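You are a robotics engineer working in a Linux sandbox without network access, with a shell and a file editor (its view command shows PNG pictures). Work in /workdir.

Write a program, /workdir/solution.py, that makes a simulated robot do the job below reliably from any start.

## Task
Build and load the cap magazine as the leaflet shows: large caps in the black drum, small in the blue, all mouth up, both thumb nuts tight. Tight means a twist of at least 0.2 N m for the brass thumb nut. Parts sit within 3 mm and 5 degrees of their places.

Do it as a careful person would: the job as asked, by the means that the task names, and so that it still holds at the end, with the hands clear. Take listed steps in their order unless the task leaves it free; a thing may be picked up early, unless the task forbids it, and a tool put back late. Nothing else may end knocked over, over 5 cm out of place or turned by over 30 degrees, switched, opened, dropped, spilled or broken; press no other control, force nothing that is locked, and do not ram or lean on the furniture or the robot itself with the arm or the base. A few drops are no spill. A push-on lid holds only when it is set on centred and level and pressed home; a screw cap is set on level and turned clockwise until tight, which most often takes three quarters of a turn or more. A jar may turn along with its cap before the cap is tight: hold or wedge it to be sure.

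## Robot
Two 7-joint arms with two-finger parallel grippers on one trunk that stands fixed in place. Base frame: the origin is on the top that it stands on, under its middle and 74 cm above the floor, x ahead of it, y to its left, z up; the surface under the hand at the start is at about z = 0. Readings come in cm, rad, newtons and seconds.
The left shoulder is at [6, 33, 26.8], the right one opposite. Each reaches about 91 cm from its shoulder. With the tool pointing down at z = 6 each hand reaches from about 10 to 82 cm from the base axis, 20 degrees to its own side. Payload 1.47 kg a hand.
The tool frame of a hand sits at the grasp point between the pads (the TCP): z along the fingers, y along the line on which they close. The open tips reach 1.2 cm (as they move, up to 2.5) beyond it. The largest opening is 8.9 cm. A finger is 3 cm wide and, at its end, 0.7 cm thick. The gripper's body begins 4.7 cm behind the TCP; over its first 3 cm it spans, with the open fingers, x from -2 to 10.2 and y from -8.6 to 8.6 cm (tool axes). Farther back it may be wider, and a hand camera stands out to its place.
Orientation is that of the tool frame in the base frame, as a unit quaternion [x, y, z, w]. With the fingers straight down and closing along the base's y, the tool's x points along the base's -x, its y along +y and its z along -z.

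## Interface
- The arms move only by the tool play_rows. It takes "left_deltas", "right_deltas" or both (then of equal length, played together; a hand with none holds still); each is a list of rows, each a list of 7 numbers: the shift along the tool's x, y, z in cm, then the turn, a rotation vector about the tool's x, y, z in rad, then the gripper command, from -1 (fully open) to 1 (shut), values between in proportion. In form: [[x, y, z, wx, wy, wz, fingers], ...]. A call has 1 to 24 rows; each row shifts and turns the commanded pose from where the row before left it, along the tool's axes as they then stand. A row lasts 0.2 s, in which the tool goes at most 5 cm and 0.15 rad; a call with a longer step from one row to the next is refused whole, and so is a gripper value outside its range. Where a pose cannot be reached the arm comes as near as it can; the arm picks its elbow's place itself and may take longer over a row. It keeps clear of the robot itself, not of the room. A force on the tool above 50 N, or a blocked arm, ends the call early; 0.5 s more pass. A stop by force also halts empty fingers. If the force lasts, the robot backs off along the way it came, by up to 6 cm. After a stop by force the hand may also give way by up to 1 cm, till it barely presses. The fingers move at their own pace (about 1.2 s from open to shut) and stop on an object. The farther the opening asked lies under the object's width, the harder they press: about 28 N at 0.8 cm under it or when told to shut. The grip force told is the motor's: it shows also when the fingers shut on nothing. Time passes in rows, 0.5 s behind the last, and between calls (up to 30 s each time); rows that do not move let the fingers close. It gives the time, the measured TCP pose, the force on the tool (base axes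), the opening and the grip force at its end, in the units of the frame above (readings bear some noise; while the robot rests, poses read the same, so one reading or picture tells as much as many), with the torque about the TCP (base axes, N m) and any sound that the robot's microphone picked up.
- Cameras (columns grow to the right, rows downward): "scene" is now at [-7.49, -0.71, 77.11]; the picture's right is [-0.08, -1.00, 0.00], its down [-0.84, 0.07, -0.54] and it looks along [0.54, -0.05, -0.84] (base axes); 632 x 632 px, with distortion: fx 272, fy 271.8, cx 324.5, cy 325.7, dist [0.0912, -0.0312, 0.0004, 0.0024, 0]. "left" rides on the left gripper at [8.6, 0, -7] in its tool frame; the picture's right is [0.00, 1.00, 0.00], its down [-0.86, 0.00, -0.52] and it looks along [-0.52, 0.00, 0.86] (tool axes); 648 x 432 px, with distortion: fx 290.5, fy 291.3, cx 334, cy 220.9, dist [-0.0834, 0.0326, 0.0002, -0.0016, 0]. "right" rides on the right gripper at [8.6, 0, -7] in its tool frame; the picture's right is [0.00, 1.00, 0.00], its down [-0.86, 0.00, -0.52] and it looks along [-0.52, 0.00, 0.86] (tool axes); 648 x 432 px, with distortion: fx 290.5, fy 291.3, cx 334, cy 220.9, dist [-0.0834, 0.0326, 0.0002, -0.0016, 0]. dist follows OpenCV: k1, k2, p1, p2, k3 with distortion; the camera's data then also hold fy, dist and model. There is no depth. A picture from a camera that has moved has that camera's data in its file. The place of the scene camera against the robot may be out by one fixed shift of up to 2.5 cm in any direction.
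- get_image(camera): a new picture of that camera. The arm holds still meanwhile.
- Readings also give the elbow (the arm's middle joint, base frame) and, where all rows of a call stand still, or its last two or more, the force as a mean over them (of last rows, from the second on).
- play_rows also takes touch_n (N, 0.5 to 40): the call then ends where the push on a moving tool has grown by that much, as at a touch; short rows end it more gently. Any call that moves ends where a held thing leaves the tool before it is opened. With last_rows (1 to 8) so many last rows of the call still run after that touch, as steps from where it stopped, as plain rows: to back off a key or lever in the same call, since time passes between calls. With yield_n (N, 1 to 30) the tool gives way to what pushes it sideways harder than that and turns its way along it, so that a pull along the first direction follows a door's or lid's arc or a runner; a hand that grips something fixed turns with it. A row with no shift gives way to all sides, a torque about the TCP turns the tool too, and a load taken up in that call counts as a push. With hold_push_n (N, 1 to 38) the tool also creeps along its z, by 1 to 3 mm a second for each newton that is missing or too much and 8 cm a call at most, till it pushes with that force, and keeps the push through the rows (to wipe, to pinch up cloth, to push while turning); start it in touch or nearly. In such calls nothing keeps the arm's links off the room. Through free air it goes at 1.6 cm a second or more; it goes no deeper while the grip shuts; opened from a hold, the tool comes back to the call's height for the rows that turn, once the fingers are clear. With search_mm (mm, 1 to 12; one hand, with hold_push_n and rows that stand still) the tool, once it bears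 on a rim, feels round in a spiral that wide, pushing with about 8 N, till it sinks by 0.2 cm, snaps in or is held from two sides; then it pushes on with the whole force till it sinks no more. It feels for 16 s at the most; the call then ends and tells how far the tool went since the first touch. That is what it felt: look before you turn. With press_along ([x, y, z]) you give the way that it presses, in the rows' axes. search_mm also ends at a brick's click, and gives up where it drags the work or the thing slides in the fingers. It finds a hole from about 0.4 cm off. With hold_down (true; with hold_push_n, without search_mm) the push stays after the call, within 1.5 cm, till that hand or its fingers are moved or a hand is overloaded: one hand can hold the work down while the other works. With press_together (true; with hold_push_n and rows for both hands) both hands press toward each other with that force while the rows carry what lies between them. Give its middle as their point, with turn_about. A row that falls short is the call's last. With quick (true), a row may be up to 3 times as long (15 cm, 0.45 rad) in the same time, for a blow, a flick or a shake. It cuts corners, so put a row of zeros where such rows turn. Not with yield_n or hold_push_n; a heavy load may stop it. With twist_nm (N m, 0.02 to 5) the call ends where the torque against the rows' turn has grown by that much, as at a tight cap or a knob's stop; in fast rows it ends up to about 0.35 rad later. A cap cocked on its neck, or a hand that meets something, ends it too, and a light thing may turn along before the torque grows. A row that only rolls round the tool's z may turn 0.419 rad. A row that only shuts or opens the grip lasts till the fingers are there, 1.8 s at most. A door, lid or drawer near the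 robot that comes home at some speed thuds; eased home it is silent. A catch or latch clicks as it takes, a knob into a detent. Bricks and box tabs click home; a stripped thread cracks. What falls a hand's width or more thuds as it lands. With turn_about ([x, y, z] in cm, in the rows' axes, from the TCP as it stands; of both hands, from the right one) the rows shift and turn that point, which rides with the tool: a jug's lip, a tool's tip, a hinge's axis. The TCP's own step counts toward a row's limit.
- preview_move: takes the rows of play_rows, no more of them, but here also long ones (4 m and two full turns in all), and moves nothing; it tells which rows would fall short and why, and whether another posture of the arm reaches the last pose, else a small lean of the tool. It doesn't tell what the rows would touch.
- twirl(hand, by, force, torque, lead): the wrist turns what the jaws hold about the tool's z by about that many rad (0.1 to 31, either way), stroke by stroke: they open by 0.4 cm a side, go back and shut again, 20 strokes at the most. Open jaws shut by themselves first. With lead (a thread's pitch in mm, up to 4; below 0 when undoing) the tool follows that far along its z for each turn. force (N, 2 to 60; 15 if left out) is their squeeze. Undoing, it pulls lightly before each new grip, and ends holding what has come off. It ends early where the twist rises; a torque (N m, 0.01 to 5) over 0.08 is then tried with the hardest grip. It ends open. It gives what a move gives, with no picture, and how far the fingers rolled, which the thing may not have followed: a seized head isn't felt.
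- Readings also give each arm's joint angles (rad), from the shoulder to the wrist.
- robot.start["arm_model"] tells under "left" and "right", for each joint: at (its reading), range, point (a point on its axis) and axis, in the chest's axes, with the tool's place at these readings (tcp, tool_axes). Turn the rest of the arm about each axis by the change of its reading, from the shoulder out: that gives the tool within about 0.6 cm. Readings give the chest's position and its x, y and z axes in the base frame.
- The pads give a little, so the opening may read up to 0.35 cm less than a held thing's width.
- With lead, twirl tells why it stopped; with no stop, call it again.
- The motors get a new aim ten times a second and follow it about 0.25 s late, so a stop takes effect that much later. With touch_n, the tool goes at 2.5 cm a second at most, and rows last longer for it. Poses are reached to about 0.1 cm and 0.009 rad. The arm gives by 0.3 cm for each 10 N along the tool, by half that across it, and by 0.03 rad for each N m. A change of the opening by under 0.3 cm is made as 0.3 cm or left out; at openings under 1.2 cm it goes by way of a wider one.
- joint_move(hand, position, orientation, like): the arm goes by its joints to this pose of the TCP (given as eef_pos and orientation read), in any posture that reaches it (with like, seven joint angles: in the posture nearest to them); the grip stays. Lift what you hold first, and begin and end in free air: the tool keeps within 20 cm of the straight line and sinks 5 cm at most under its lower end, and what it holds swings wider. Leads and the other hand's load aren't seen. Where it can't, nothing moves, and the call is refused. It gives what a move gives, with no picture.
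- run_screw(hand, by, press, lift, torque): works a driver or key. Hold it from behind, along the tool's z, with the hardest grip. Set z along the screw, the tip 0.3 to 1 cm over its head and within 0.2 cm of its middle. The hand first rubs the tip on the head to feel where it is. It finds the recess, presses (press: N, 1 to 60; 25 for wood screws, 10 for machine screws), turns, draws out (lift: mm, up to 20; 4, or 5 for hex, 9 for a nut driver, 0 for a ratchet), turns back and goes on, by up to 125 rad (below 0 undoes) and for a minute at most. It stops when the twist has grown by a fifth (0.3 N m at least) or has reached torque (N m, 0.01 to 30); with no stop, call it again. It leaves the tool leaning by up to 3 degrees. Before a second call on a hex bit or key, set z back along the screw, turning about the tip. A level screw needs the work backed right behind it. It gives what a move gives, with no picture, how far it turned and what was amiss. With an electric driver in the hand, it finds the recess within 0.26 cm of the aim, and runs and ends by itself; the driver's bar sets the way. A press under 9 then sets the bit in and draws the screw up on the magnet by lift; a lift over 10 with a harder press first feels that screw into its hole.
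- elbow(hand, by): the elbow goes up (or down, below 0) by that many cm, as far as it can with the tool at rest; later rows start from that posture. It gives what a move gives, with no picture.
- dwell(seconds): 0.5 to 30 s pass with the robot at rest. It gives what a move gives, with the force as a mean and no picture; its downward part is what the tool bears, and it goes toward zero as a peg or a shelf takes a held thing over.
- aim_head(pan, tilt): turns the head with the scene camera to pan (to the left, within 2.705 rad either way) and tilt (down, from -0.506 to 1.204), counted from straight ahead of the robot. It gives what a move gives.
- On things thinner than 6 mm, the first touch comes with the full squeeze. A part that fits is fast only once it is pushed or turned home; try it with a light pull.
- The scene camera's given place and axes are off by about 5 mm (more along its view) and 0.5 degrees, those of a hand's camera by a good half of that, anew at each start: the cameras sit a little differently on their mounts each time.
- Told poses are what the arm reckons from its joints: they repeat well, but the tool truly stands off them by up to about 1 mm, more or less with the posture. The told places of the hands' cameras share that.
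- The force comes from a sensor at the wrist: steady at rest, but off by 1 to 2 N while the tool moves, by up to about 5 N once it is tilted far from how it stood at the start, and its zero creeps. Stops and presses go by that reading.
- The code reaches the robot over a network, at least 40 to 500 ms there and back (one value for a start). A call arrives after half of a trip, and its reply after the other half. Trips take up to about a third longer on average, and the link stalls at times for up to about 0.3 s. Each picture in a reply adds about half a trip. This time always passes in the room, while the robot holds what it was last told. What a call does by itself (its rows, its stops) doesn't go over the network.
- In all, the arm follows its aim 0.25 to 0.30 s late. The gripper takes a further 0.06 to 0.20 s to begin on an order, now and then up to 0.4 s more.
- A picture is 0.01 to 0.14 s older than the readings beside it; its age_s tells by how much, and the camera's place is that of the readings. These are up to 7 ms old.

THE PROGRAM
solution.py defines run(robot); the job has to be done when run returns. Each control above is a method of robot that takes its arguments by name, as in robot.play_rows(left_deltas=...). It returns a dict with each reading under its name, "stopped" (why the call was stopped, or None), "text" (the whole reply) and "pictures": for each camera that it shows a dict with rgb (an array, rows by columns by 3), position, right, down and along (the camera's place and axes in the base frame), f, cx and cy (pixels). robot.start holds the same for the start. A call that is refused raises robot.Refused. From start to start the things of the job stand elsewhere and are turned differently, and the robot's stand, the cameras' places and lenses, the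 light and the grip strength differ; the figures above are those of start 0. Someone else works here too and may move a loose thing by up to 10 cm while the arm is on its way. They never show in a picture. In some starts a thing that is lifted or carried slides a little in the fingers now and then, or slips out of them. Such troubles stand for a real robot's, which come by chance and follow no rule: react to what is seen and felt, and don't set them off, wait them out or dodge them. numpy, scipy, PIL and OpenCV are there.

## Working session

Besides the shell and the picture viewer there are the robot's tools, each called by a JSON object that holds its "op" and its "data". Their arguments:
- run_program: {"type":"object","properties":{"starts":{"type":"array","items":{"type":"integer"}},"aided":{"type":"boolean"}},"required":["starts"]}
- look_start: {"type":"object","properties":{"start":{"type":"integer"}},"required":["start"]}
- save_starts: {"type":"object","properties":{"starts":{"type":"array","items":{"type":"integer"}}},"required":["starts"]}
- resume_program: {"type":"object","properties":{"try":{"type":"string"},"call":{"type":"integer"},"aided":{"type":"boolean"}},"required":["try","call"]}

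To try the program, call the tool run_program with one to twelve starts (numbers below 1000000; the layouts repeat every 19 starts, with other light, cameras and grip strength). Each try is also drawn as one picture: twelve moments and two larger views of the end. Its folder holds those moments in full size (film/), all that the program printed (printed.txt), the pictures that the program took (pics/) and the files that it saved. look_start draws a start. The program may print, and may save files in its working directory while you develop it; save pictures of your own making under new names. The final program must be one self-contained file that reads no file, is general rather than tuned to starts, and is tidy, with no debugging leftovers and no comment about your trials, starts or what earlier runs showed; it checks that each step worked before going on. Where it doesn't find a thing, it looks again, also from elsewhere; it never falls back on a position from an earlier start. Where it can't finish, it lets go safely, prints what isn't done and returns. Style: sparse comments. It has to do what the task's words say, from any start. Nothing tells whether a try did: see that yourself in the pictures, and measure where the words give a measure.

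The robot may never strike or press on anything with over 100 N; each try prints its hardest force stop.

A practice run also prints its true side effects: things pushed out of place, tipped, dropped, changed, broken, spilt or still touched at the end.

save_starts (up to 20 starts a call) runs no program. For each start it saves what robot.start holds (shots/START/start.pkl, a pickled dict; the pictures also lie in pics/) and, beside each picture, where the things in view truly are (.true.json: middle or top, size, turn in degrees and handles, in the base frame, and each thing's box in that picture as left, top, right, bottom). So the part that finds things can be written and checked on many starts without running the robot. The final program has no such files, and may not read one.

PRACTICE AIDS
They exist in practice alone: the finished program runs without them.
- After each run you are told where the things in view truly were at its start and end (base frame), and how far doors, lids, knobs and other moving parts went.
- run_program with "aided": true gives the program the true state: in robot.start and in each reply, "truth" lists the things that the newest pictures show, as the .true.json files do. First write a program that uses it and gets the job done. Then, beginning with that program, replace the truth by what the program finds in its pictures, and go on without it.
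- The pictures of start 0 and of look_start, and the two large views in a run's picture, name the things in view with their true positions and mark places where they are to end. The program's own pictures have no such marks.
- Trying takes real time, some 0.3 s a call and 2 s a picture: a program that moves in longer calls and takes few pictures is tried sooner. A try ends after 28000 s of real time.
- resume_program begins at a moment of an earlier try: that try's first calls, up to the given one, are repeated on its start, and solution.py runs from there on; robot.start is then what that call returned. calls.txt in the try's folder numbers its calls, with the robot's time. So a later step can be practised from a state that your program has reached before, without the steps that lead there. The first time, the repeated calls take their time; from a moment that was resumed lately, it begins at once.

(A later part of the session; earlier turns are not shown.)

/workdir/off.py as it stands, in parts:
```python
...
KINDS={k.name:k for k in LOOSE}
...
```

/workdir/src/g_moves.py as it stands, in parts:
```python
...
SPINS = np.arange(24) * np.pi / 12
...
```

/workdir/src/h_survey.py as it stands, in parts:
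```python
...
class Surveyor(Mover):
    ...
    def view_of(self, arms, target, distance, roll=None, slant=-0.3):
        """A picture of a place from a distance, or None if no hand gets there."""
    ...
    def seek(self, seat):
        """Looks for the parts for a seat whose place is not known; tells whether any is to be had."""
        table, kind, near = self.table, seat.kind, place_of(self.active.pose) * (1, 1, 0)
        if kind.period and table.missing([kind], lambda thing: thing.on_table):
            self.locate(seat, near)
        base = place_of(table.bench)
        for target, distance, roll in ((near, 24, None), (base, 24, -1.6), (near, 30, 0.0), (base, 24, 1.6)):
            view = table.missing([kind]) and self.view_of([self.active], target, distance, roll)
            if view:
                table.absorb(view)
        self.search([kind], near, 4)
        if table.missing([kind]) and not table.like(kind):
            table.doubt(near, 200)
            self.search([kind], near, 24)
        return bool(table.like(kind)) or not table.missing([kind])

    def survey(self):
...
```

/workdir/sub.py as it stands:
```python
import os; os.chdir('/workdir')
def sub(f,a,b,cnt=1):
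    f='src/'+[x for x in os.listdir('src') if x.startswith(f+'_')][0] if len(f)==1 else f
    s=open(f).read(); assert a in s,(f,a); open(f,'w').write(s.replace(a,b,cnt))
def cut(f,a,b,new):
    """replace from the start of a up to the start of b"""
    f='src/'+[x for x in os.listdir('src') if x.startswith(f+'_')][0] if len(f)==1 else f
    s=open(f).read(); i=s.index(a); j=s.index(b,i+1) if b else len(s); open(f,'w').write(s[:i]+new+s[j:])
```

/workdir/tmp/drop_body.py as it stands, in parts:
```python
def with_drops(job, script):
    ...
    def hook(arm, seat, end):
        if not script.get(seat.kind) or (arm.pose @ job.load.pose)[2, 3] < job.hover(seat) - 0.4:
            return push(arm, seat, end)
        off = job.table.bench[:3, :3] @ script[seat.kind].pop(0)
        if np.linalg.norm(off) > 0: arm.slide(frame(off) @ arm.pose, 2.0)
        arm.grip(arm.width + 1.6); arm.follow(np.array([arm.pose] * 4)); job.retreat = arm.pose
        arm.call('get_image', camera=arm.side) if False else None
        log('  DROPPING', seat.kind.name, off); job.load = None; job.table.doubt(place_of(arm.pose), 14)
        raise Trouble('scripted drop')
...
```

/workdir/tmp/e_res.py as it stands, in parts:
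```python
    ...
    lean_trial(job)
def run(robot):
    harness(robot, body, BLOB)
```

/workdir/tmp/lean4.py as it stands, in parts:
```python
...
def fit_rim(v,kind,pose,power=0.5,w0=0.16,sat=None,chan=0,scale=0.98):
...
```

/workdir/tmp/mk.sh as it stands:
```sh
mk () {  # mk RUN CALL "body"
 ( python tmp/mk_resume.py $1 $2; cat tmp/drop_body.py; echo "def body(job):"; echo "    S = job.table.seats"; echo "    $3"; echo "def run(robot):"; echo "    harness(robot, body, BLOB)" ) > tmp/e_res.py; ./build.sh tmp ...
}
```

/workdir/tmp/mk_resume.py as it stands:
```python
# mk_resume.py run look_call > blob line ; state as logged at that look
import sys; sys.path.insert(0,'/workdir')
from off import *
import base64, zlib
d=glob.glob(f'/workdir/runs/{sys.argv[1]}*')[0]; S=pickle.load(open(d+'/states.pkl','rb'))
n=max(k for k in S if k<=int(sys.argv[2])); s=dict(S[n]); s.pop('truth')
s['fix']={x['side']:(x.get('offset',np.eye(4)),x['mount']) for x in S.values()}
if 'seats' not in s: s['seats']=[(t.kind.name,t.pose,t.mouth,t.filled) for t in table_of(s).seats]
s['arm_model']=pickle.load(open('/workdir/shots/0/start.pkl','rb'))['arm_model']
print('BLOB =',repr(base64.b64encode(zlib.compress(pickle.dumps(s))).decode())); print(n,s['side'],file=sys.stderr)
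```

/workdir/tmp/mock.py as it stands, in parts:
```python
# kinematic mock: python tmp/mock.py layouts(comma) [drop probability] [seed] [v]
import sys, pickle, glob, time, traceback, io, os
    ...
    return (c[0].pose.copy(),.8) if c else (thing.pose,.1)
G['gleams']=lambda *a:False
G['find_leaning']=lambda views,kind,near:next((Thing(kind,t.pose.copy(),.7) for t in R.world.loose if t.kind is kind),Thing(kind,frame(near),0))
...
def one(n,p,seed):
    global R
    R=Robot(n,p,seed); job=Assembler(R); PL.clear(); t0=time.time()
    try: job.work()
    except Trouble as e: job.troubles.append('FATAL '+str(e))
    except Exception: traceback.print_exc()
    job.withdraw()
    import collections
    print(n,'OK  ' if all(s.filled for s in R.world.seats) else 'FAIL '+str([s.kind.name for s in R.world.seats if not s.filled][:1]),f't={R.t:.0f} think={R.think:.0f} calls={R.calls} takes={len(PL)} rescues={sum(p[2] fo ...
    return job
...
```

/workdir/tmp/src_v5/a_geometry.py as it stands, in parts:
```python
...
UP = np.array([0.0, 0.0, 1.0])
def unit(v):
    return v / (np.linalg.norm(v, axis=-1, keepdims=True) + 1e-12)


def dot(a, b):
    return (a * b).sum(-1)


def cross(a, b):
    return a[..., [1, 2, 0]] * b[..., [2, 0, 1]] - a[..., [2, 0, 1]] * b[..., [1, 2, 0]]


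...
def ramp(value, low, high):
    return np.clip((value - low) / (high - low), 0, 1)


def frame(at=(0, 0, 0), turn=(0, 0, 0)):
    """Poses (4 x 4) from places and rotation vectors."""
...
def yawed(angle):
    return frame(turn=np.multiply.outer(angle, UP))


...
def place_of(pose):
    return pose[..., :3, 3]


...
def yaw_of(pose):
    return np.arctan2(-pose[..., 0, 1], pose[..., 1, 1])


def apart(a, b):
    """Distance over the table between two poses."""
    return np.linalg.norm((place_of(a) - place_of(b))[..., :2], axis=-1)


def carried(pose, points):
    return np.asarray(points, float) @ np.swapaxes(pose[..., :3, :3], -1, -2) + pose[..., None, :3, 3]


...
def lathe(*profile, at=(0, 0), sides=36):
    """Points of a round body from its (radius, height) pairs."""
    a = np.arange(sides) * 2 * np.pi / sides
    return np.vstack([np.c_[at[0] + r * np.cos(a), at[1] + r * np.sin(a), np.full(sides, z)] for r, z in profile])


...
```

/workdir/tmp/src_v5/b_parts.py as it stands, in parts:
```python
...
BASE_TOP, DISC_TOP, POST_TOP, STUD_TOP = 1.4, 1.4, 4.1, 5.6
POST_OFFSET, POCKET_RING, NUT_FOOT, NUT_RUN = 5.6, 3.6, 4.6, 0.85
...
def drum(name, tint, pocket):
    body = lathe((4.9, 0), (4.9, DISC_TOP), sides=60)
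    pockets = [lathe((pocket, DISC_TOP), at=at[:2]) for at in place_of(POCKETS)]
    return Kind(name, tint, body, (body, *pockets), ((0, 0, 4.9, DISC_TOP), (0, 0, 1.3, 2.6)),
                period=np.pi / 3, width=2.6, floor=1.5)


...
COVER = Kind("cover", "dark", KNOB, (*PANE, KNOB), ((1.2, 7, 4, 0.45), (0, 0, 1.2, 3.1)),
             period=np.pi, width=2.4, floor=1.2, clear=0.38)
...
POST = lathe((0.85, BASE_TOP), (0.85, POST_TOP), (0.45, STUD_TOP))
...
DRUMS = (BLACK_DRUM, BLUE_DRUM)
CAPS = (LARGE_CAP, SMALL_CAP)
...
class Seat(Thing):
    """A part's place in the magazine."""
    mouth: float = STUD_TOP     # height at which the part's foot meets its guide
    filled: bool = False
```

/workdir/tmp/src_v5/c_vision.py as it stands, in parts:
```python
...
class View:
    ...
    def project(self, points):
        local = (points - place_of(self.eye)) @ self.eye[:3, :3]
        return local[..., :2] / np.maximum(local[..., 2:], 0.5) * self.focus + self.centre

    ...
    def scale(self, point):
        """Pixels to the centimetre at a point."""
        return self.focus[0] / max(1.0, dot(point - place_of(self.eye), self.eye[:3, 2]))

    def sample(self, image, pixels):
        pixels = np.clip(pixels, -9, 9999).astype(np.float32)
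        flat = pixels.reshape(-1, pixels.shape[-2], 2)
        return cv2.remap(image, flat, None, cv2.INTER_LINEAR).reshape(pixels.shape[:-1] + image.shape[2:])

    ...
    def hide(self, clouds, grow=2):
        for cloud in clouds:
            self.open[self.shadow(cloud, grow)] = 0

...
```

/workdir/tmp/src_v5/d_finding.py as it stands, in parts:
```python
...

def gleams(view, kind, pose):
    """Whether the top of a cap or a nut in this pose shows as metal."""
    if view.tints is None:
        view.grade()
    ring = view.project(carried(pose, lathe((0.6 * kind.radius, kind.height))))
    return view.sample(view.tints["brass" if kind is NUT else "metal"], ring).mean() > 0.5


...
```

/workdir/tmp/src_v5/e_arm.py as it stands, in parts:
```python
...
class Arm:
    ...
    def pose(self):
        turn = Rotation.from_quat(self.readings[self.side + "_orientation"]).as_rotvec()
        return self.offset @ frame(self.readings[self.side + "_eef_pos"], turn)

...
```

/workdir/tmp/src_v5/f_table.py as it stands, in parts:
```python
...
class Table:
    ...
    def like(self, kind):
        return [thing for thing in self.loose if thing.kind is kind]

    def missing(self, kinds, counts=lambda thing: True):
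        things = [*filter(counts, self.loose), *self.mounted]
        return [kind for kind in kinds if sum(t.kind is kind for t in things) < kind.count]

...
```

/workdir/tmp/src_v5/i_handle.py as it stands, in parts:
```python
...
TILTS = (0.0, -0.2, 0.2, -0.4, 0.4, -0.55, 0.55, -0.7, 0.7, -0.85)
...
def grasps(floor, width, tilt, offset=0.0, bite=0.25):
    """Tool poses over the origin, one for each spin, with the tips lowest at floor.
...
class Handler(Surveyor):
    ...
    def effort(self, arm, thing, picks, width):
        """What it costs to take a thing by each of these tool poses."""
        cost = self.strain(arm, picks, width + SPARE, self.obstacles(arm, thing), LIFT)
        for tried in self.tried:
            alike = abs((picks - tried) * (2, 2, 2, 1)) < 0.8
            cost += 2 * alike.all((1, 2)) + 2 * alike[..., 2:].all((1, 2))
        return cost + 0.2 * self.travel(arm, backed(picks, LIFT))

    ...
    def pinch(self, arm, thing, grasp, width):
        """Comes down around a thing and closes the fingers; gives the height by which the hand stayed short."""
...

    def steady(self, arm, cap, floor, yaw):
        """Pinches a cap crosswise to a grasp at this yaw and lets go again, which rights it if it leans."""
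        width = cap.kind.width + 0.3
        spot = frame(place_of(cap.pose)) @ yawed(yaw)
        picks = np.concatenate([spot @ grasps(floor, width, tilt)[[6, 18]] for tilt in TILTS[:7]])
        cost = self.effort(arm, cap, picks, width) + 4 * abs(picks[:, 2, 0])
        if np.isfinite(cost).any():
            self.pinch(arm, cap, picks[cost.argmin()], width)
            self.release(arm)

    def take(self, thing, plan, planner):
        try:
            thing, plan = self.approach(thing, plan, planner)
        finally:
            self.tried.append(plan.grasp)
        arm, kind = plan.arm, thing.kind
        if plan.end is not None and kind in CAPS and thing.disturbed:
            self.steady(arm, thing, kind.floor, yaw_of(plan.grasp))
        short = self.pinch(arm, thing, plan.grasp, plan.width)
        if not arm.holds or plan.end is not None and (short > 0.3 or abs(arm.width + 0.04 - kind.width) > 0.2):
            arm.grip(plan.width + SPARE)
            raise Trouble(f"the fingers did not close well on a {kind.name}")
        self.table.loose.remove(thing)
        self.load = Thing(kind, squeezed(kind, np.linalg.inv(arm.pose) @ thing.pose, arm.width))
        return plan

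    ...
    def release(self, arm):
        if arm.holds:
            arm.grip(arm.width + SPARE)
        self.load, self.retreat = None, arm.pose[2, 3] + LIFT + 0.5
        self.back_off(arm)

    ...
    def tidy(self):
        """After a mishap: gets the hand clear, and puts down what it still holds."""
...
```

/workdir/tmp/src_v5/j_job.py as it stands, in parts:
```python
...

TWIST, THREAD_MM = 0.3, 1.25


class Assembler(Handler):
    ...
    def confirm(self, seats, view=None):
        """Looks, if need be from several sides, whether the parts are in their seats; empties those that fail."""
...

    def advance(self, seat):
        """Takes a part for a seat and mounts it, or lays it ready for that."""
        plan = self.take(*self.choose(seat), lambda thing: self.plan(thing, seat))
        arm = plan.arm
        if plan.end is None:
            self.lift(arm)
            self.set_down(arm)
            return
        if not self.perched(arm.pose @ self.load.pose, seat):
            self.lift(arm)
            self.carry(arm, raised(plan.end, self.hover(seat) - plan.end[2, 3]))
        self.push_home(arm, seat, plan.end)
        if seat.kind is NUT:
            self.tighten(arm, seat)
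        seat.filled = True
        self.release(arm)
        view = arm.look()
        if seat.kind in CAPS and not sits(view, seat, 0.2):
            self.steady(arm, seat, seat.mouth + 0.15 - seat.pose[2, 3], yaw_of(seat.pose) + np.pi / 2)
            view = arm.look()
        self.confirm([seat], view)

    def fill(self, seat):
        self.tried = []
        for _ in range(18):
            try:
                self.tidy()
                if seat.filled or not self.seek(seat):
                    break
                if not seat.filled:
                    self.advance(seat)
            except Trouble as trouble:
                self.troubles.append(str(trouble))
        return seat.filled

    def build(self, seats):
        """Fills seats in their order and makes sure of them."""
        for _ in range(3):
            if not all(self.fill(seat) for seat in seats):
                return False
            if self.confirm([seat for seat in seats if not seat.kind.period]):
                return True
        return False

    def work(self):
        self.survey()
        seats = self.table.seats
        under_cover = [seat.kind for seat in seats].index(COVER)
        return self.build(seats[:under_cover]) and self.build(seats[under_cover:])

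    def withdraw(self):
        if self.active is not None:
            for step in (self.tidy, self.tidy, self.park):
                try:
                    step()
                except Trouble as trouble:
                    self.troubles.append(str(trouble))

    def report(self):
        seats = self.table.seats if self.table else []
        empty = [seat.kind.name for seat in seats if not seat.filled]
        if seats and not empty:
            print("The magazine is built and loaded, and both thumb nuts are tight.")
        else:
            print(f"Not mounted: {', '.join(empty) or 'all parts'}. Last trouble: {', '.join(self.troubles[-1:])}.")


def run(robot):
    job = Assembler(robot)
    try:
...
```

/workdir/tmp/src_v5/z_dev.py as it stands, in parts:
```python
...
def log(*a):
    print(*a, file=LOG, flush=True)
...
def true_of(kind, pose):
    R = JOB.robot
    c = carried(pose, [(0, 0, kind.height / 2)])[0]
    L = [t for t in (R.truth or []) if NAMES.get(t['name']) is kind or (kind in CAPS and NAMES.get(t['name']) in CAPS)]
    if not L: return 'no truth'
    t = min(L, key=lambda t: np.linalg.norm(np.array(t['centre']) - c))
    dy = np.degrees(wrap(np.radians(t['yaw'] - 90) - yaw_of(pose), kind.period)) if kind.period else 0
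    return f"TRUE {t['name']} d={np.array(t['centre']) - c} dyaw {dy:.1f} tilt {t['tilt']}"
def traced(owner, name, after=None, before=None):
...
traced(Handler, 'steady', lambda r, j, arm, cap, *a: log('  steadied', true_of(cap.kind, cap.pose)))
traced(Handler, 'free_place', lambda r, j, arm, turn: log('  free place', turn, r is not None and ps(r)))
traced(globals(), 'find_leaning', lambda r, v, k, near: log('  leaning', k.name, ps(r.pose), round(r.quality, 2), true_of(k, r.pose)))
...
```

```bash
cd /workdir; python - <<'E'
from sub import *
sub('d','def gleams(view','''def fit_rim(view, seat):
    """A seated cap's shift and lean (x and y of each) by the bright ring of its rim, and the weight that this has."""
    radius, mouth = seat.kind.radius, place_of(seat.pose) + seat.kind.height * UP
    ring, red, level = lathe((0.87 * radius, 0), sides=48), np.exp(view.colour[..., 0]), np.eye(3)[:2]

    def pixels(x):
        return view.project(carried(frame(mouth + x[..., :2] @ level, cross(UP, x[..., 2:] @ level)), ring))

    steps, width = np.linspace(-0.4, 0.4, 17), max(1.3, 0.16 * radius * view.scale(mouth))
    shifts = np.array(list(itertools.product(steps, steps, (0,), (0,))))
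    moves = np.array(list(itertools.product((0, -1, 1), repeat=4))) * (0.03, 0.03, 0.09, 0.09)
    best = np.zeros(4)
    for trials in (shifts, *np.multiply.outer(0.75 ** np.arange(12), moves)):
        across = unit(np.roll(pixels(best), -1, 0) - np.roll(pixels(best), 1, 0))[:, ::-1] * (width, -width)
        at = pixels(best + trials)
        ridge = 2 * view.sample(red, at) - view.sample(red, at + across) - view.sample(red, at - across)
        best = best + trials[ridge.mean(-1).argmax()]
    slant = np.linalg.norm(unit(place_of(view.eye) - mouth)[:2])
    return best, (view.sample(view.open, pixels(best)).mean() > 0.97) * ramp(slant, 0.35, 0.7) * view.scale(mouth) ** 2


def stance(views, seat):
    """A seated cap's shift and lean as level vectors; zero if no view shows them."""
    fits, weights = map(np.array, zip(*[fit_rim(view, seat) for view in views]))
    return (weights @ fits / (weights.sum() + 1e-6)).reshape(2, 2) @ np.eye(3)[:2]


def gleams(view''')
sub('b','    filled: bool = False','    filled: bool = False\n    askew: bool = False')
cut('i','    def steady(self','    def take(self','''    def steady(self, arm, cap, floor, bearing):
        """Pinches a cap along a bearing and lets go again, which rights it if it leans that way."""
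        width, spins = cap.kind.width + 0.3, abs(np.cos(SPINS)) < 0.55
        spot = frame(place_of(cap.pose)) @ yawed(bearing)
        picks = np.concatenate([spot @ grasps(floor, width, tilt)[spins] for tilt in TILTS[:7]])
        cost = self.effort(arm, cap, picks, width) + 4 * abs(picks[:, 2, 0]) + 9 * abs(picks[:, :3, 1] @ spot[:3, 1])
        if np.isfinite(cost).any():
            self.pinch(arm, cap, picks[cost.argmin()], width)
            self.release(arm)

''')
sub('j','TWIST, THREAD_MM = 0.3, 1.25','TWIST, THREAD_MM = 0.3, 1.25\nLEAN_LIMITS = np.radians([3, 3, 3, 3.5, 4, 4, 4.5, 5])')
sub('j','self.steady(arm, seat, seat.mouth + 0.15 - seat.pose[2, 3], yaw_of(seat.pose) + np.pi / 2)','self.steady(arm, seat, seat.kind.height - 0.6, yaw_of(seat.pose) + np.pi / 2)')
sub('j','    def advance(self, seat):','''    def straighten(self, drum, limit, roll):
        """Rights the caps that lean in a drum, and turns the drum back if it has turned; tells whether all was well."""
        caps = [s for s in self.table.mounted if s.kind in CAPS and apart(s.pose, drum.pose) < POCKET_RING + 0.1]
        middle = place_of(drum.pose) + 2.2 * UP
        views = list(filter(None, (self.view_of([self.active], middle, 15, roll + turn, 0.3) for turn in (-2, 0, 2))))
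        if not views:
            return False
        for view in views:
            view.hide([carried(post, POST[POST[:, 2] > BASE_TOP]) for post in self.table.posts])
        shifts, leans = np.swapaxes([stance(views, cap) for cap in caps], 0, 1)
        turns = dot(shifts, np.array([cap.pose[:3, 1] for cap in caps])) / POCKET_RING
        pinches = [(cap, lean) for cap, lean in zip(caps, leans) if np.linalg.norm(lean) > limit]
        if abs(turns.mean()) > 0.8 * limit:
            pinches.append((caps[abs(turns).argmax()], caps[abs(turns).argmax()].pose[:3, 1]))
        drum.askew = bool(pinches)
        try:
            for cap, way in pinches:
                self.steady(self.active, cap, cap.kind.height - 0.6, np.arctan2(way[1], way[0]))
        except Trouble as trouble:
            self.troubles.append(str(trouble))
        return not pinches

    def advance(self, seat):''')
cut('j','    def fill(self, seat):','    def withdraw(self):','''    def fill(self, seat):
        """Mounts a part; a cover that has fallen is only laid ready, since it may have struck the caps."""
        self.tried = []
        for _ in range(18):
            try:
                self.tidy()
                if seat.filled or not self.seek(seat) or seat.filled:
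                    break
                if seat.kind is COVER and any(cover.disturbed and cover.on_table for cover in self.table.like(COVER)):
                    break
                self.advance(seat)
            except Trouble as trouble:
                self.troubles.append(str(trouble))
        return seat.filled

    def build(self, seats):
        """Fills seats in their order and makes sure of them."""
        for limit, roll in zip(LEAN_LIMITS, itertools.cycle((0.0, 0.6, -0.6))):
            if not all(self.fill(seat) for seat in seats):
                break
            if self.confirm([seat for seat in seats if not seat.kind.period]):
                if all([self.straighten(seat, limit, roll) for seat in seats if seat.kind in DRUMS]):
                    break
        return all(seat.filled for seat in seats)

    def work(self):
        self.survey()
        seats = self.table.seats
        under_cover = [seat.kind for seat in seats].index(COVER)
        for _ in range(6):
            if not self.build(seats[:under_cover]):
                break
            for cover in self.table.like(COVER):
                cover.disturbed = False
            if self.build(seats[under_cover:]) or self.table.covered:
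                break

''')
cut('j','    def report(self):','def run(robot):','''    def report(self):
        seats = self.table.seats if self.table else []
        faults = [f"a {seat.kind.name} is not mounted" for seat in seats if not seat.filled]
        faults += [f"the {seat.kind.name} or a cap in it may be askew" for seat in seats if seat.askew]
        if seats and not faults:
            print("The magazine is built and loaded, and both thumb nuts are tight.")
        else:
            print(f"Not done: {'; '.join(faults) or 'nothing is mounted'}. Last trouble: {self.troubles[-1:]}")


''')
sub('z',"traced(Handler, 'free_place'","traced(globals(), 'stance', lambda r, views, seat: log('  stance', place_of(seat.pose), 'shift', r[0, :2], 'lean', np.degrees(r[1, :2]).round(1), np.degrees(np.linalg.norm(r[1])).round(1), true_of(seat.kind, seat.pose)))\ntraced(Handler, 'free_place'")
E
cat > tmp/lean5.py <<'E'
import sys; sys.path.insert(0,'/workdir')
from off import *
V=list(views('027_start30'))
for i in range(0,len(V),3):
    s=V[i][2]; tb=Table(s['bench'],s['bench']@s['leaflet']); seats=[Seat(KINDS[k],p,mouth=m,filled=fl) for k,p,m,fl in s['seats']]
    vs=[v for *_,v in V[i:i+3]]
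    for v in vs: v.hide([carried(post, POST[POST[:, 2] > BASE_TOP]) for post in tb.posts])
    caps=seats[2:8] if i%6==0 else seats[8:14]
    t=time.process_time(); R=np.array([stance(vs,c) for c in caps]); t=time.process_time()-t
    tr=[min(s['truth'],key=lambda t:np.linalg.norm(np.array(t['centre'])-c.middle))['tilt'] for c in caps]
    print('true',tr,'est',np.degrees(np.linalg.norm(R[:,1],axis=1)).round(1),'turn',np.degrees(dot(R[:,0],np.array([c.pose[:3,1] for c in caps]))/3.6).mean().round(1),'shift',np.linalg.norm(R[:,0],axis=1),[round(t['yaw']) for t in s['truth'] if 'drum' in t['name']],round(t,2))
E
python tmp/lean5.py
```

```text
true [0, 0, 0, 0, 0, 6] est [0.5 1.4 0.6 0.7 1.9 6.6] turn -0.5 shift [0.08 0.04 0.08 0.03 0.06 0.14] [-30, -90] 0.46
true [8, 0, 0, 0, 0, 0] est [9.  0.5 1.8 0.4 0.9 1.3] turn -0.0 shift [0.14 0.11 0.06 0.05 0.06 0.02] [-30, -90] 0.48
true [0, 0, 0, 0, 0, 4] est [0.2 0.9 1.1 0.9 1.2 5.5] turn -0.0 shift [0.08 0.04 0.05 0.04 0.09 0.02] [-30, -90] 0.54
true [0, 0, 0, 0, 0, 0] est [0.9 0.5 1.5 0.8 1.9 1.3] turn 0.3 shift [0.1  0.12 0.1  0.09 0.08 0.05] [-30, -90] 0.46
true [3, 0, 0, 0, 0, 0] est [2.5 1.1 0.9 1.5 2.1 1. ] turn 0.8 shift [0.08 0.04 0.09 0.01 0.11 0.08] [-29, -90] 0.44
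true [0, 0, 0, 0, 0, 0] est [0.5 0.2 1.4 0.2 0.6 0.9] turn 0.2 shift [0.09 0.1  0.08 0.07 0.07 0.03] [-29, -90] 0.48
```

```bash
cd /workdir; python - <<'E'
from sub import *
sub('j','if seat.filled or not self.seek(seat) or seat.filled:','if seat.filled or not self.seek(seat):')
sub('h','return bool(table.like(kind)) or not table.missing([kind])','return not seat.filled and bool(table.like(kind))')
sub('h','tells whether any is to be had."""','tells whether one is needed and at hand."""')
sub('tmp/drop_body.py','job.retreat = arm.pose\n','job.retreat = arm.pose[2, 3]\n')
sub('tmp/mock.py',"G['gleams']=","G['stance']=lambda views,seat:(SL.append(sum(ramp(np.linalg.norm(unit(place_of(v.eye)-seat.middle)[:2]),.35,.7) for v in views)),np.zeros((2,3)))[1]\nSL=[]\nG['gleams']=")
sub('tmp/mock.py',"PL.clear();","PL.clear(); SL.clear();")
sub('tmp/mock.py',"maxcost=","slant={min(SL or [0]):.1f} maxcost=")
E
(python tmp/mock.py all 0 0 > tmp/m0.txt 2>&1 &) ; source tmp/mk.sh; mk 026_start30 245 "job.survey = lambda: None; with_drops(job, {COVER: [(6.5, 0, 0.5), (-5.5, 2, 0)]}); job.work()"
```

```text
2074 solution.py245 right
```

{"op": "resume_program", "data": {"try": "026_start30", "call": 245, "aided": true}}

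```text
start 30: the program ran to its end; ended at 1148 s after 303 calls; force stops 0; side effects: none; picture: runs/028_start30/film.png
truly, at the start (base frame, cm): black drum middle [47.9, 20.6, 1.3], turned -6.0 degrees; large weld cap middle [42.9, 11.7, 1.0], turned 11.0 degrees; large weld cap middle [20.4, 1.6, 1.0], turned -6.0 degrees; large weld cap middle [13.0, -2.8, 1.0], turned -96.0 degrees; large weld cap middle [20.0, 19.8, 1.0], turned -11.0 degrees; large weld cap middle [36.1, 22.2, 1.0], turned 180.0 degrees; large weld cap middle [20.7, 8.5, 1.0], turned 174.0 degrees; blue drum middle [51.9, -27.7, 1.3], turned -152.0 degrees; small weld cap middle [23.9, -16.4, 0.8], turned -146.0 degrees; small weld cap middle [26.8, 6.9, 0.8], turned 128.0 degrees; small weld cap middle [24.4, -12.0, 0.8], turned -24.0 degrees; small weld cap middle [14.7, -13.1, 0.8], turned -11.0 degrees; small weld cap middle [37.2, -25.0, 0.8], turned 143.0 degrees; small weld cap middle [25.8, -38.6, 0.8], turned -57.0 degrees; clear cover middle [49.5, -2.8, 1.6], turned -77.0 degrees; brass thumb nut middle [14.4, -19.9, 0.9], turned 108.0 degrees
truly, at the end (base frame, cm): black drum middle [35.0, 2.6, 2.7], turned -30.0 degrees; large weld cap middle [38.1, 0.8, 2.7], turned 14.0 degrees; large weld cap middle [35.0, -1.0, 2.7], turned -29.0 degrees; large weld cap middle [35.0, 6.2, 2.7], turned -121.0 degrees; large weld cap middle [31.9, 4.4, 2.7], turned -73.0 degrees; large weld cap middle [38.2, 4.4, 2.7], turned 164.0 degrees; large weld cap middle [31.9, 0.8, 2.7], turned 170.0 degrees; blue drum middle [35.0, -8.6, 2.7], turned -90.0 degrees; small weld cap middle [35.0, -5.0, 2.7], turned 44.0 degrees; small weld cap middle [38.1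, -6.7, 2.7], turned -24.0 degrees; small weld cap middle [38.1, -10.4, 2.7], turned -67.0 degrees; small weld cap middle [35.0, -12.2, 2.7], turned 33.0 degrees; clear cover middle [35.0, -3.0, 5.6], turned -90.0 degrees; brass thumb nut middle [35.0, -8.6, 5.5], turned 55.0 degrees; brass thumb nut middle [35.0, 2.6, 5.5], turned 175.0 degrees
The magazine is built and loaded, and both thumb nuts are tight.
t 1147.6 troubles {'scripted drop': 2, 'the fingers met something at the large c': 2}
```

```bash
cd /workdir; cat tmp/m0.txt | cut -c1-200; grep -v "^\[" runs/028_start30/log.txt | grep -v absorb | awk '!/stance/ || !/tilt 0$/ || $0 ~ /\] [3-9]\.[0-9] TRUE/' | cut -c1-190; grep -c stance runs/028_start30/log.txt
```

```text
0 OK   t=683 think=21 calls=279 takes=17 rescues=0 slant=2.3 maxcost=4.4 {} [] drops 0
1 OK   t=723 think=39 calls=303 takes=19 rescues=2 slant=1.3 maxcost=18.1 {} [] drops 0
2 OK   t=723 think=31 calls=305 takes=19 rescues=2 slant=2.2 maxcost=10.1 {} [] drops 0
3 OK   t=680 think=22 calls=278 takes=17 rescues=0 slant=2.2 maxcost=3.9 {} [] drops 0
4 OK   t=664 think=24 calls=271 takes=17 rescues=0 slant=2.2 maxcost=3.8 {} [] drops 0
5 OK   t=705 think=20 calls=282 takes=17 rescues=0 slant=2.2 maxcost=2.5 {} [] drops 0
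6 OK   t=663 think=20 calls=270 takes=17 rescues=0 slant=2.2 maxcost=3.8 {} [] drops 0
7 OK   t=667 think=22 calls=275 takes=17 rescues=0 slant=2.2 maxcost=4.8 {} [] drops 0
8 OK   t=689 think=19 calls=282 takes=17 rescues=0 slant=2.0 maxcost=5.1 {'there is no place to look from': 1} [] drops 0
9 OK   t=701 think=27 calls=291 takes=17 rescues=0 slant=2.2 maxcost=7.7 {} [] drops 0
10 OK   t=666 think=27 calls=271 takes=17 rescues=0 slant=2.2 maxcost=5.1 {} [] drops 0
11 OK   t=686 think=23 calls=283 takes=18 rescues=1 slant=2.2 maxcost=10.0 {} [] drops 0
12 OK   t=682 think=24 calls=273 takes=17 rescues=0 slant=2.2 maxcost=9.9 {} [] drops 0
13 OK   t=673 think=22 calls=270 takes=17 rescues=0 slant=2.3 maxcost=6.2 {} [] drops 0
14 OK   t=663 think=19 calls=271 takes=17 rescues=0 slant=2.2 maxcost=2.5 {} [] drops 0
15 OK   t=681 think=34 calls=274 takes=17 rescues=0 slant=2.2 maxcost=5.7 {} [] drops 0
16 OK   t=691 think=31 calls=277 takes=17 rescues=0 slant=2.2 maxcost=4.5 {} [] drops 0
17 OK   t=661 think=26 calls=268 takes=17 rescues=0 slant=2.2 maxcost=5.2 {} [] drops 0
18 OK   t=691 think=29 calls=286 takes=18 rescues=1 slant=1.8 maxcost=9.8 {} [] drops 0
  confirm True ['TRUE large weld cap d=[-0.03  0.08  0.  ] dyaw 0.0 tilt 0'] [0, 0, 0, 6, 0, 0, 0, 0, 0, 8, 0, 0, 0, 0, 0, 0]
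  stance [35.02  6.22  1.7 ] shift [0.1 0.1] lean [5.  4.4] 6.7 TRUE large weld cap d=[-0.02 -0.02  0.  ] dyaw 0.0 tilt 6
  steadied TRUE large weld cap d=[-0.02 -0.02  0.  ] dyaw 0.0 tilt 6
  stance [35.03 -4.98  1.9 ] shift [0.07 0.12] lean [6.9 4.7] 8.4 TRUE small weld cap d=[-0.03 -0.02  0.1 ] dyaw 0.0 tilt 8
  steadied TRUE small weld cap d=[-0.03 -0.02  0.1 ] dyaw 0.0 tilt 8
  confirm True ['TRUE large weld cap d=[-0.03 -0.02  0.  ] dyaw 0.0 tilt 0'] [0, 0, 0, 1, 0, 0, 0, 0, 0, 6, 0, 0, 0, 0, 0, 0]
  stance [35.02  6.22  1.7 ] shift [ 0.02 -0.02] lean [-0.7  1. ] 1.2 TRUE large weld cap d=[-0.02 -0.02  0.  ] dyaw 0.0 tilt 1
  stance [35.03 -4.98  1.9 ] shift [0.02 0.08] lean [5.1 3.3] 6.1 TRUE small weld cap d=[-0.03 -0.02  0.1 ] dyaw 0.0 tilt 6
  steadied TRUE small weld cap d=[-0.03 -0.02  0.1 ] dyaw 0.0 tilt 6
  confirm True ['TRUE large weld cap d=[-0.03 -0.02  0.  ] dyaw 0.0 tilt 0'] [0, 0, 0, 1, 0, 0, 0, 0, 0, 1, 0, 0, 0, 0, 0, 0]
  stance [35.02  6.22  1.7 ] shift [0.02 0.01] lean [0.4 0.9] 1.0 TRUE large weld cap d=[-0.02 -0.02  0.  ] dyaw 0.0 tilt 1
  stance [35.03 -4.98  1.9 ] shift [-0.   -0.01] lean [0.6 2.1] 2.2 TRUE small weld cap d=[-0.03 -0.02  0.  ] dyaw 0.0 tilt 1
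=== fill cover [35.03 -2.98  4.1 ] yaw 0.1 tilt 0.0
  plan cover [49.58 -2.8   1.55] ('right', np.float64(0.49), '[49.58 -2.8   3.7 ] yaw -167.1 tilt 0.0', '')
  examine cover [49.59 -2.79  0.  ] yaw 12.8 tilt 0.0 0.56 moved 0.02 TRUE clear cover d=[-0.09 -0.01  0.05] dyaw 0.2 tilt 0
  plan cover [49.59 -2.79  1.55] ('right', np.float64(0.15), '[49.59 -2.79  3.7 ] yaw -167.2 tilt 0.0', '')
  DROPPING cover [6.5  0.01 0.5 ]
  TROUBLE in advance: scripted drop
  leaning cover [42.58 -2.69  2.08] yaw 178.0 tilt 21.8 0.58 TRUE clear cover d=[ 0.05  0.01 -0.02] dyaw -1.0 tilt 23
  plan cover [43.15 -2.71  3.52] ('right', np.float64(5.26), '[43.95 -2.75  5.52] yaw 164.0 tilt 21.8', 'RESCUE w 2.40')
  examine cover [42.65 -2.73  2.08] yaw 177.2 tilt 21.8 0.6 moved 0.0 TRUE clear cover d=[-0.02  0.06 -0.02] dyaw -0.2 tilt 23
  plan cover [43.22 -2.76  3.52] ('right', np.float64(5.0), '[44.02 -2.81  5.52] yaw 163.2 tilt 21.8', 'RESCUE w 2.40')
  free place 0.0040637042832421194 [52.03 -4.97  0.  ] yaw -179.7 tilt 0.0
  confirm True ['TRUE large weld cap d=[-0.03 -0.02  0.  ] dyaw 0.0 tilt 0'] [0, 0, 0, 0, 0, 0, 0, 0, 0, 1, 0, 0, 0, 0, 0, 0]
  stance [35.03 -4.98  1.9 ] shift [-0.07  0.03] lean [ 1.5 -0.7] 1.6 TRUE small weld cap d=[-0.03 -0.02  0.  ] dyaw 0.0 tilt 1
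=== fill cover [35.03 -2.98  4.1 ] yaw 0.1 tilt 0.0
  plan cover [52.03 -4.85  1.55] ('right', np.float64(0.53), '[52.03 -4.85  3.7 ] yaw 179.9 tilt 0.0', '')
  examine cover [52.09 -4.91  0.  ] yaw -0.2 tilt 0.0 0.59 moved 0.09 TRUE clear cover d=[0.01 0.01 0.05] dyaw 0.2 tilt 0
  plan cover [52.09 -4.91  1.55] ('right', np.float64(0.09), '[52.09 -4.91  3.7 ] yaw 179.8 tilt 0.0', '')
  DROPPING cover [-5.5   1.99  0.  ]
  TROUBLE in advance: scripted drop
  leaning cover [27.5  -0.56  1.77] yaw 1.0 tilt 23.1 0.52 TRUE clear cover d=[0.1  0.04 0.3 ] dyaw 1.0 tilt 24
  plan cover [26.9  -0.64  3.2 ] ('right', np.float64(5.51), '[26.06 -0.76  5.18] yaw -179.0 tilt 23.1', 'RESCUE w 2.40')
  examine cover [27.51 -0.61  1.77] yaw 1.3 tilt 23.1 0.47 moved 0.0 TRUE clear cover d=[0.09 0.1  0.3 ] dyaw 0.7 tilt 24
  plan cover [26.91 -0.7   3.2 ] ('right', np.float64(5.48), '[26.08 -0.82  5.18] yaw -178.7 tilt 23.1', 'RESCUE w 2.40')
  free place -0.006014880101942175 [52.03  1.03  0.  ] yaw -0.0 tilt 0.0
  confirm True ['TRUE large weld cap d=[-0.03 -0.02  0.  ] dyaw 0.0 tilt 0'] [0, 0, 0, 0, 0, 0, 13, 0, 0, 1, 0, 0, 1, 0, 0, 0]
  stance [31.91  0.81  1.7 ] shift [-0.29  0.03] lean [-11.9  -1.1] 12.0 TRUE large weld cap d=[-0.01 -0.01  0.  ] dyaw 0.0 tilt 13
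  TROUBLE in steady: the fingers met something at the large cap
  stance [35.03 -4.98  1.9 ] shift [-0.06  0.01] lean [1.2 0.5] 1.3 TRUE small weld cap d=[-0.03 -0.02  0.  ] dyaw 0.0 tilt 1
  stance [ 31.92 -10.39   1.9 ] shift [ 0. -0.] lean [-2.1 -1. ] 2.3 TRUE small weld cap d=[-0.02 -0.01  0.  ] dyaw 0.0 tilt 1
  confirm True ['TRUE large weld cap d=[-0.03 -0.02  0.  ] dyaw 0.0 tilt 0'] [0, 0, 0, 0, 0, 0, 11, 0, 0, 1, 0, 0, 1, 0, 0, 0]
  stance [31.91  0.81  1.7 ] shift [-0.22  0.02] lean [-10.5  -0.5] 10.5 TRUE large weld cap d=[-0.01 -0.01  0.  ] dyaw 0.0 tilt 11
  TROUBLE in steady: the fingers met something at the large cap
  stance [35.03 -4.98  1.9 ] shift [-0.05  0.01] lean [0.2 0.6] 0.6 TRUE small weld cap d=[-0.03 -0.02  0.  ] dyaw 0.0 tilt 1
  stance [ 31.92 -10.39   1.9 ] shift [ 0.03 -0.02] lean [-0.8  0.4] 0.9 TRUE small weld cap d=[-0.02 -0.01  0.  ] dyaw 0.0 tilt 1
  confirm True ['TRUE large weld cap d=[-0.03  0.08  0.  ] dyaw 0.0 tilt 0'] [0, 0, 0, 0, 0, 0, 9, 0, 0, 1, 0, 0, 1, 0, 0, 0]
  stance [31.91  0.81  1.7 ] shift [-0.17  0.06] lean [-11.7   2.4] 12.0 TRUE large weld cap d=[-0.01 -0.01  0.  ] dyaw 0.0 tilt 9
  steadied TRUE large weld cap d=[-0.01 -0.01  0.  ] dyaw 0.0 tilt 9
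  stance [35.03 -4.98  1.9 ] shift [-0.02 -0.  ] lean [1.  1.4] 1.7 TRUE small weld cap d=[-0.03 -0.02  0.  ] dyaw 0.0 tilt 1
  stance [ 31.92 -10.39   1.9 ] shift [ 0.05 -0.02] lean [-1.3 -0.1] 1.3 TRUE small weld cap d=[-0.02 -0.01  0.  ] dyaw 0.0 tilt 1
  confirm True ['TRUE large weld cap d=[-0.03 -0.02  0.  ] dyaw 0.0 tilt 0'] [0, 0, 0, 0, 0, 0, 0, 0, 0, 1, 0, 0, 1, 0, 0, 0]
  stance [35.03 -4.98  1.9 ] shift [-0.06  0.01] lean [0.4 0.5] 0.6 TRUE small weld cap d=[-0.03 -0.02  0.  ] dyaw 0.0 tilt 1
  stance [ 31.92 -10.39   1.9 ] shift [-0.01  0.01] lean [-2.9 -0.6] 2.9 TRUE small weld cap d=[-0.02 -0.01  0.  ] dyaw 0.0 tilt 1
=== fill cover [35.03 -2.98  4.1 ] yaw 0.1 tilt 0.0
  plan cover [52.2   1.05  1.55] ('right', np.float64(0.53), '[52.2   1.05  3.7 ] yaw -178.0 tilt 0.0', '')
  examine cover [52.27  0.99 -0.  ] yaw 2.0 tilt 0.0 0.59 moved 0.09 TRUE clear cover d=[-0.07  0.11  0.05] dyaw 0.0 tilt 0
  plan cover [52.27  0.99  1.55] ('right', np.float64(0.07), '[52.27  0.99  3.7 ] yaw -178.0 tilt 0.0', '')
  held cover fit shift [-0.   -0.    0.09] 0.3 TRUE clear cover d=[-0.    0.04  0.06] dyaw -0.1 tilt 0
  confirm True ['TRUE clear cover d=[-0.03 -0.02 -0.05] dyaw -0.1 tilt 0'] []
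=== fill thumb nut [35.03  2.62  4.6 ] yaw 0.1 tilt 0.0
  plan thumb nut [ 37.19 -17.54   0.9 ] ('right', np.float64(2.59), '[ 37.19 -17.54   3.09] yaw 90.0 tilt 0.0', '')
  plan thumb nut [ 14.48 -19.81   0.9 ] ('right', np.float64(10.35), '[ 15.16 -19.13   3.03] yaw -135.0 tilt 22.9', 'RESCUE w 2.70')
  examine thumb nut [ 37.11 -17.56   0.  ] yaw -0.0 tilt 0.0 0.81 moved 0.08 TRUE brass thumb nut d=[-22.71  -2.34  -0.  ] dyaw 0.0 tilt 0
  plan thumb nut [ 37.11 -17.56   0.9 ] ('right', np.float64(2.11), '[ 37.11 -17.56   3.09] yaw 90.0 tilt 0.0', '')
  held thumb nut fit shift [ 0.    0.   -0.02] 0.0 TRUE brass thumb nut d=[-20.61 -22.54  -6.36] dyaw 0.0 tilt 0
  confirm True ['TRUE brass thumb nut d=[-20.63 -22.52  -4.6 ] dyaw 0.0 tilt 0'] []
=== fill thumb nut [35.04 -8.58  4.6 ] yaw 0.1 tilt 0.0
  plan thumb nut [ 14.48 -19.81   0.9 ] ('right', np.float64(10.22), '[ 14.96 -18.97   3.03] yaw -120.0 tilt 22.9', 'RESCUE w 2.70')
  examine thumb nut [ 14.46 -19.83   0.  ] yaw -0.0 tilt 0.0 0.8 moved 0.03 TRUE brass thumb nut d=[-0.06 -0.07 -0.  ] dyaw 0.0 tilt 0
  plan thumb nut [ 14.46 -19.83   0.9 ] ('right', np.float64(9.98), '[ 14.94 -18.99   3.03] yaw -120.0 tilt 22.9', 'RESCUE w 2.70')
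  free place 0.3951309372889098 [ 16.04 -11.     0.  ] yaw 0.0 tilt 0.0
  plan thumb nut [ 16.13 -11.08   0.9 ] ('right', np.float64(0.8), '[ 16.13 -11.08   3.09] yaw -120.0 tilt 0.0', '')
  examine thumb nut [ 16.09 -11.08   0.  ] yaw -0.0 tilt 0.0 0.78 moved 0.04 TRUE brass thumb nut d=[-0.09 -0.12 -0.  ] dyaw 0.0 tilt 0
  plan thumb nut [ 16.09 -11.08   0.9 ] ('right', np.float64(0.79), '[ 16.09 -11.08   3.09] yaw -120.0 tilt 0.0', '')
  held thumb nut fit shift [0.   0.   0.07] 0.0 TRUE brass thumb nut d=[-0.04 -0.03  0.01] dyaw 0.0 tilt 0
  confirm True ['TRUE brass thumb nut d=[-0.04 -0.02  0.  ] dyaw 0.0 tilt 0'] []
  confirm True ['TRUE brass thumb nut d=[ -0.03 -11.22   0.  ] dyaw 0.0 tilt 0'] [0, 0, 0, 0, 0, 0, 0, 0, 0, 1, 0, 0, 1, 0, 0, 0]
96
```

```bash
cd /workdir; grep -n -B7 -A2 "TROUBLE in steady" runs/028_start30/log.txt | grep -v stance | cut -c1-210; grep -B6 "steadied" runs/028_start30/log.txt | grep -v stance | cut -c1-190
```

```text
256-[162] t=609.2 play_rows r n=1  [35.08  2.47 10.24] yaw 90.2 tilt 17.2 w=2.88 gf=0.0 F=[0.3, 0.2, -0.3] q=[0.9, 0.1, -0.0, 2.4, 0.5, 0.5, 2.0]  
257-[163] t=611.4 play_rows r n=7  [31.97  0.78  6.97] yaw 110.4 tilt 0.2 w=2.88 gf=0.0 F=[0.1, 0.4, 0.0] q=[0.9, 0.1, -0.0, 2.4, 0.0, 0.6, 2.1]  
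258-[164] preview every row is in reach
259-[165] t=612.7 play_rows r n=3 {'touch_n': 5} [32.04  0.77  6.28] yaw 110.4 tilt 0.4 w=2.88 gf=0.1 F=[-0.5, -0.9, -0.4] q=[0.9, 0.1, -0.0, 2.4, 0.0, 0.6, 2.1] STOP stopped in row 3 (right hand): the force on
260:  TROUBLE in steady: the fingers met something at the large cap
261-[166] t=614.6 play_rows r n=1  [32.03  0.76  6.28] yaw 110.5 tilt 0.0 w=8.83 gf=0.0 F=[0.4, 0.2, -0.6] q=[0.9, 0.1, -0.0, 2.4, 0.0, 0.6, 2.1]  
262-[167] t=615.7 play_rows r n=2  [32.01  0.81 10.25] yaw 110.5 tilt 0.1 w=8.83 gf=0.0 F=[0.3, 0.0, -0.6] q=[0.9, 0.1, -0.0, 2.4, 0.0, 0.7, 2.1]  
--
291-[183] t=645.9 play_rows r n=1  [35.07  2.52 10.23] yaw 75.2 tilt 17.3 w=2.83 gf=0.2 F=[-0.2, -0.3, -0.3] q=[0.9, 0.0, -0.1, 2.5, 0.4, 0.4, 2.4]  
292-[184] t=648.4 play_rows r n=9  [31.96  0.71  6.99] yaw 107.7 tilt 0.3 w=2.83 gf=0.1 F=[0.2, 0.1, -0.2] q=[1.0, 0.1, -0.0, 2.4, -0.0, 0.6, 2.2]  
293-[185] preview every row is in reach
294-[186] t=649.8 play_rows r n=3 {'touch_n': 5} [32.02  0.89  6.36] yaw 107.7 tilt 0.1 w=2.81 gf=0.0 F=[-0.8, -1.4, 2.8] q=[1.0, 0.1, -0.0, 2.4, 0.0, 0.6, 2.2] STOP stopped in row 3 (right hand): the force on 
295:  TROUBLE in steady: the fingers met something at the large cap
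296-[187] t=651.7 play_rows r n=1  [32.03  0.87  6.35] yaw 107.5 tilt 0.3 w=8.88 gf=0.1 F=[-0.3, -0.1, -0.4] q=[1.0, 0.1, -0.0, 2.4, 0.0, 0.6, 2.2]  
297-[188] t=652.8 play_rows r n=2  [32.    0.81 10.2 ] yaw 107.5 tilt 0.4 w=8.88 gf=0.0 F=[0.3, 0.1, -0.6] q=[0.9, 0.1, -0.0, 2.4, 0.0, 0.7, 2.2]  
[12] t=353.4 play_rows r n=2  [35.15  6.15  7.46] yaw 131.2 tilt 23.0 w=2.81 gf=0.0 F=[0.0, 0.0, 0.0] q=[0.8, 0.3, 0.0, 2.2, 0.6, 0.7, 1.2]  
[13] preview every row is in reach
[14] t=354.7 play_rows r n=3 {'touch_n': 5} [35.22  6.06  5.98] yaw 131.3 tilt 22.6 w=2.81 gf=0.1 F=[0.1, -0.2, -0.2] q=[0.8, 0.3, 0.0, 2.2, 0.6, 0.7, 1.2]  
[15] t=356.1 play_rows r n=1  [35.21  6.07  5.98] yaw 131.3 tilt 22.6 w=1.56 gf=18.9 F=[-0.1, -0.1, 0.1] q=[0.8, 0.3, 0.0, 2.2, 0.6, 0.7, 1.2]  
[16] t=357.3 play_rows r n=1  [35.21  6.07  5.97] yaw 131.3 tilt 22.6 w=2.48 gf=0.0 F=[-0.1, 0.0, -0.2] q=[0.8, 0.3, 0.0, 2.2, 0.6, 0.7, 1.2]  
[17] t=358.7 play_rows r n=4  [35.28  6.02 10.66] yaw 131.2 tilt 22.6 w=2.48 gf=0.0 F=[0.0, -0.2, -0.1] q=[0.8, 0.2, 0.0, 2.2, 0.6, 0.8, 1.2]  
  steadied TRUE large weld cap d=[-0.02 -0.02  0.  ] dyaw 0.0 tilt 6
--
[27] t=376.7 play_rows r n=2  [35.11 -5.1   7.16] yaw 124.6 tilt 22.7 w=2.55 gf=0.1 F=[0.1, 0.2, -0.4] q=[0.7, 0.1, -0.0, 2.5, 0.7, 0.7, 1.1]  
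[28] preview every row is in reach
[29] t=378.0 play_rows r n=3 {'touch_n': 5} [35.23 -5.11  5.81] yaw 124.1 tilt 22.7 w=2.55 gf=0.2 F=[-0.1, 0.1, -0.8] q=[0.7, 0.1, -0.0, 2.5, 0.7, 0.7, 1.0]  
[30] t=379.4 play_rows r n=1  [35.21 -5.12  5.8 ] yaw 124.2 tilt 23.0 w=1.29 gf=19.1 F=[-0.2, 0.0, 0.3] q=[0.7, 0.1, -0.0, 2.5, 0.7, 0.7, 1.0]  
[31] t=380.6 play_rows r n=1  [35.21 -5.12  5.8 ] yaw 124.2 tilt 23.0 w=2.21 gf=0.0 F=[-0.4, -0.1, -0.3] q=[0.7, 0.1, -0.0, 2.5, 0.7, 0.7, 1.0]  
[32] t=382.2 play_rows r n=4  [35.25 -5.16 10.6 ] yaw 124.1 tilt 23.0 w=2.21 gf=0.0 F=[-0.1, -0.2, -0.6] q=[0.6, -0.0, -0.1, 2.5, 0.6, 0.8, 1.1]  
  steadied TRUE small weld cap d=[-0.03 -0.02  0.1 ] dyaw 0.0 tilt 8
--
[49] t=414.9 joint_move r n=0  [35.18 -5.09  7.22] yaw 123.2 tilt 22.7 w=2.53 gf=0.1 F=[0.1, -0.1, 0.0] q=[0.7, 0.1, -0.1, 2.5, 0.7, 0.7, 1.1]  
[50] preview every row is in reach
[51] t=416.2 play_rows r n=3 {'touch_n': 5} [35.17 -5.19  5.82] yaw 122.7 tilt 23.0 w=2.55 gf=0.1 F=[-0.3, -0.1, 0.3] q=[0.7, 0.1, -0.0, 2.5, 0.7, 0.6, 1.0]  
[52] t=417.6 play_rows r n=1  [35.19 -5.2   5.82] yaw 122.6 tilt 23.4 w=1.29 gf=19.2 F=[0.3, 0.3, 0.2] q=[0.7, 0.1, -0.0, 2.5, 0.7, 0.7, 1.0]  
[53] t=418.8 play_rows r n=1  [35.18 -5.2   5.82] yaw 122.6 tilt 23.4 w=2.21 gf=0.0 F=[-0.4, 0.2, 0.5] q=[0.7, 0.1, -0.0, 2.5, 0.7, 0.7, 1.0]  
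[54] t=420.2 play_rows r n=4  [35.18 -5.12 10.49] yaw 122.6 tilt 23.3 w=2.21 gf=0.0 F=[-0.1, 0.3, 0.0] q=[0.7, -0.0, -0.1, 2.5, 0.6, 0.8, 1.1]  
  steadied TRUE small weld cap d=[-0.03 -0.02  0.1 ] dyaw 0.0 tilt 6
--
[205] t=686.1 joint_move r n=0  [32.03  0.98  7.47] yaw -101.7 tilt 22.8 w=2.88 gf=0.1 F=[-0.2, -0.6, -0.4] q=[0.9, 0.4, 0.0, 2.0, -0.2, 1.1, -0.3]  
[206] preview every row is in reach
[207] t=687.4 play_rows r n=3 {'touch_n': 5} [32.02  0.84  5.94] yaw -101.2 tilt 22.9 w=2.88 gf=0.1 F=[-0.1, -0.1, -0.5] q=[0.9, 0.4, 0.0, 2.0, -0.2, 1.1, -0.3]  
[208] t=688.8 play_rows r n=1  [32.    0.84  5.95] yaw -101.2 tilt 22.9 w=1.52 gf=20.0 F=[-0.8, -0.2, 0.0] q=[0.9, 0.4, 0.0, 2.0, -0.2, 1.1, -0.3]  
[209] t=690.2 play_rows r n=1  [32.    0.84  5.95] yaw -101.2 tilt 22.9 w=2.48 gf=0.0 F=[-0.1, -0.1, -0.5] q=[0.9, 0.4, 0.0, 2.0, -0.2, 1.1, -0.3]  
[210] t=691.6 play_rows r n=4  [31.98  0.82 10.63] yaw -101.1 tilt 22.8 w=2.48 gf=0.1 F=[0.0, -0.2, -0.5] q=[0.9, 0.3, 0.1, 2.0, -0.2, 1.2, -0.3]  
  steadied TRUE large weld cap d=[-0.01 -0.01  0.  ] dyaw 0.0 tilt 9
```

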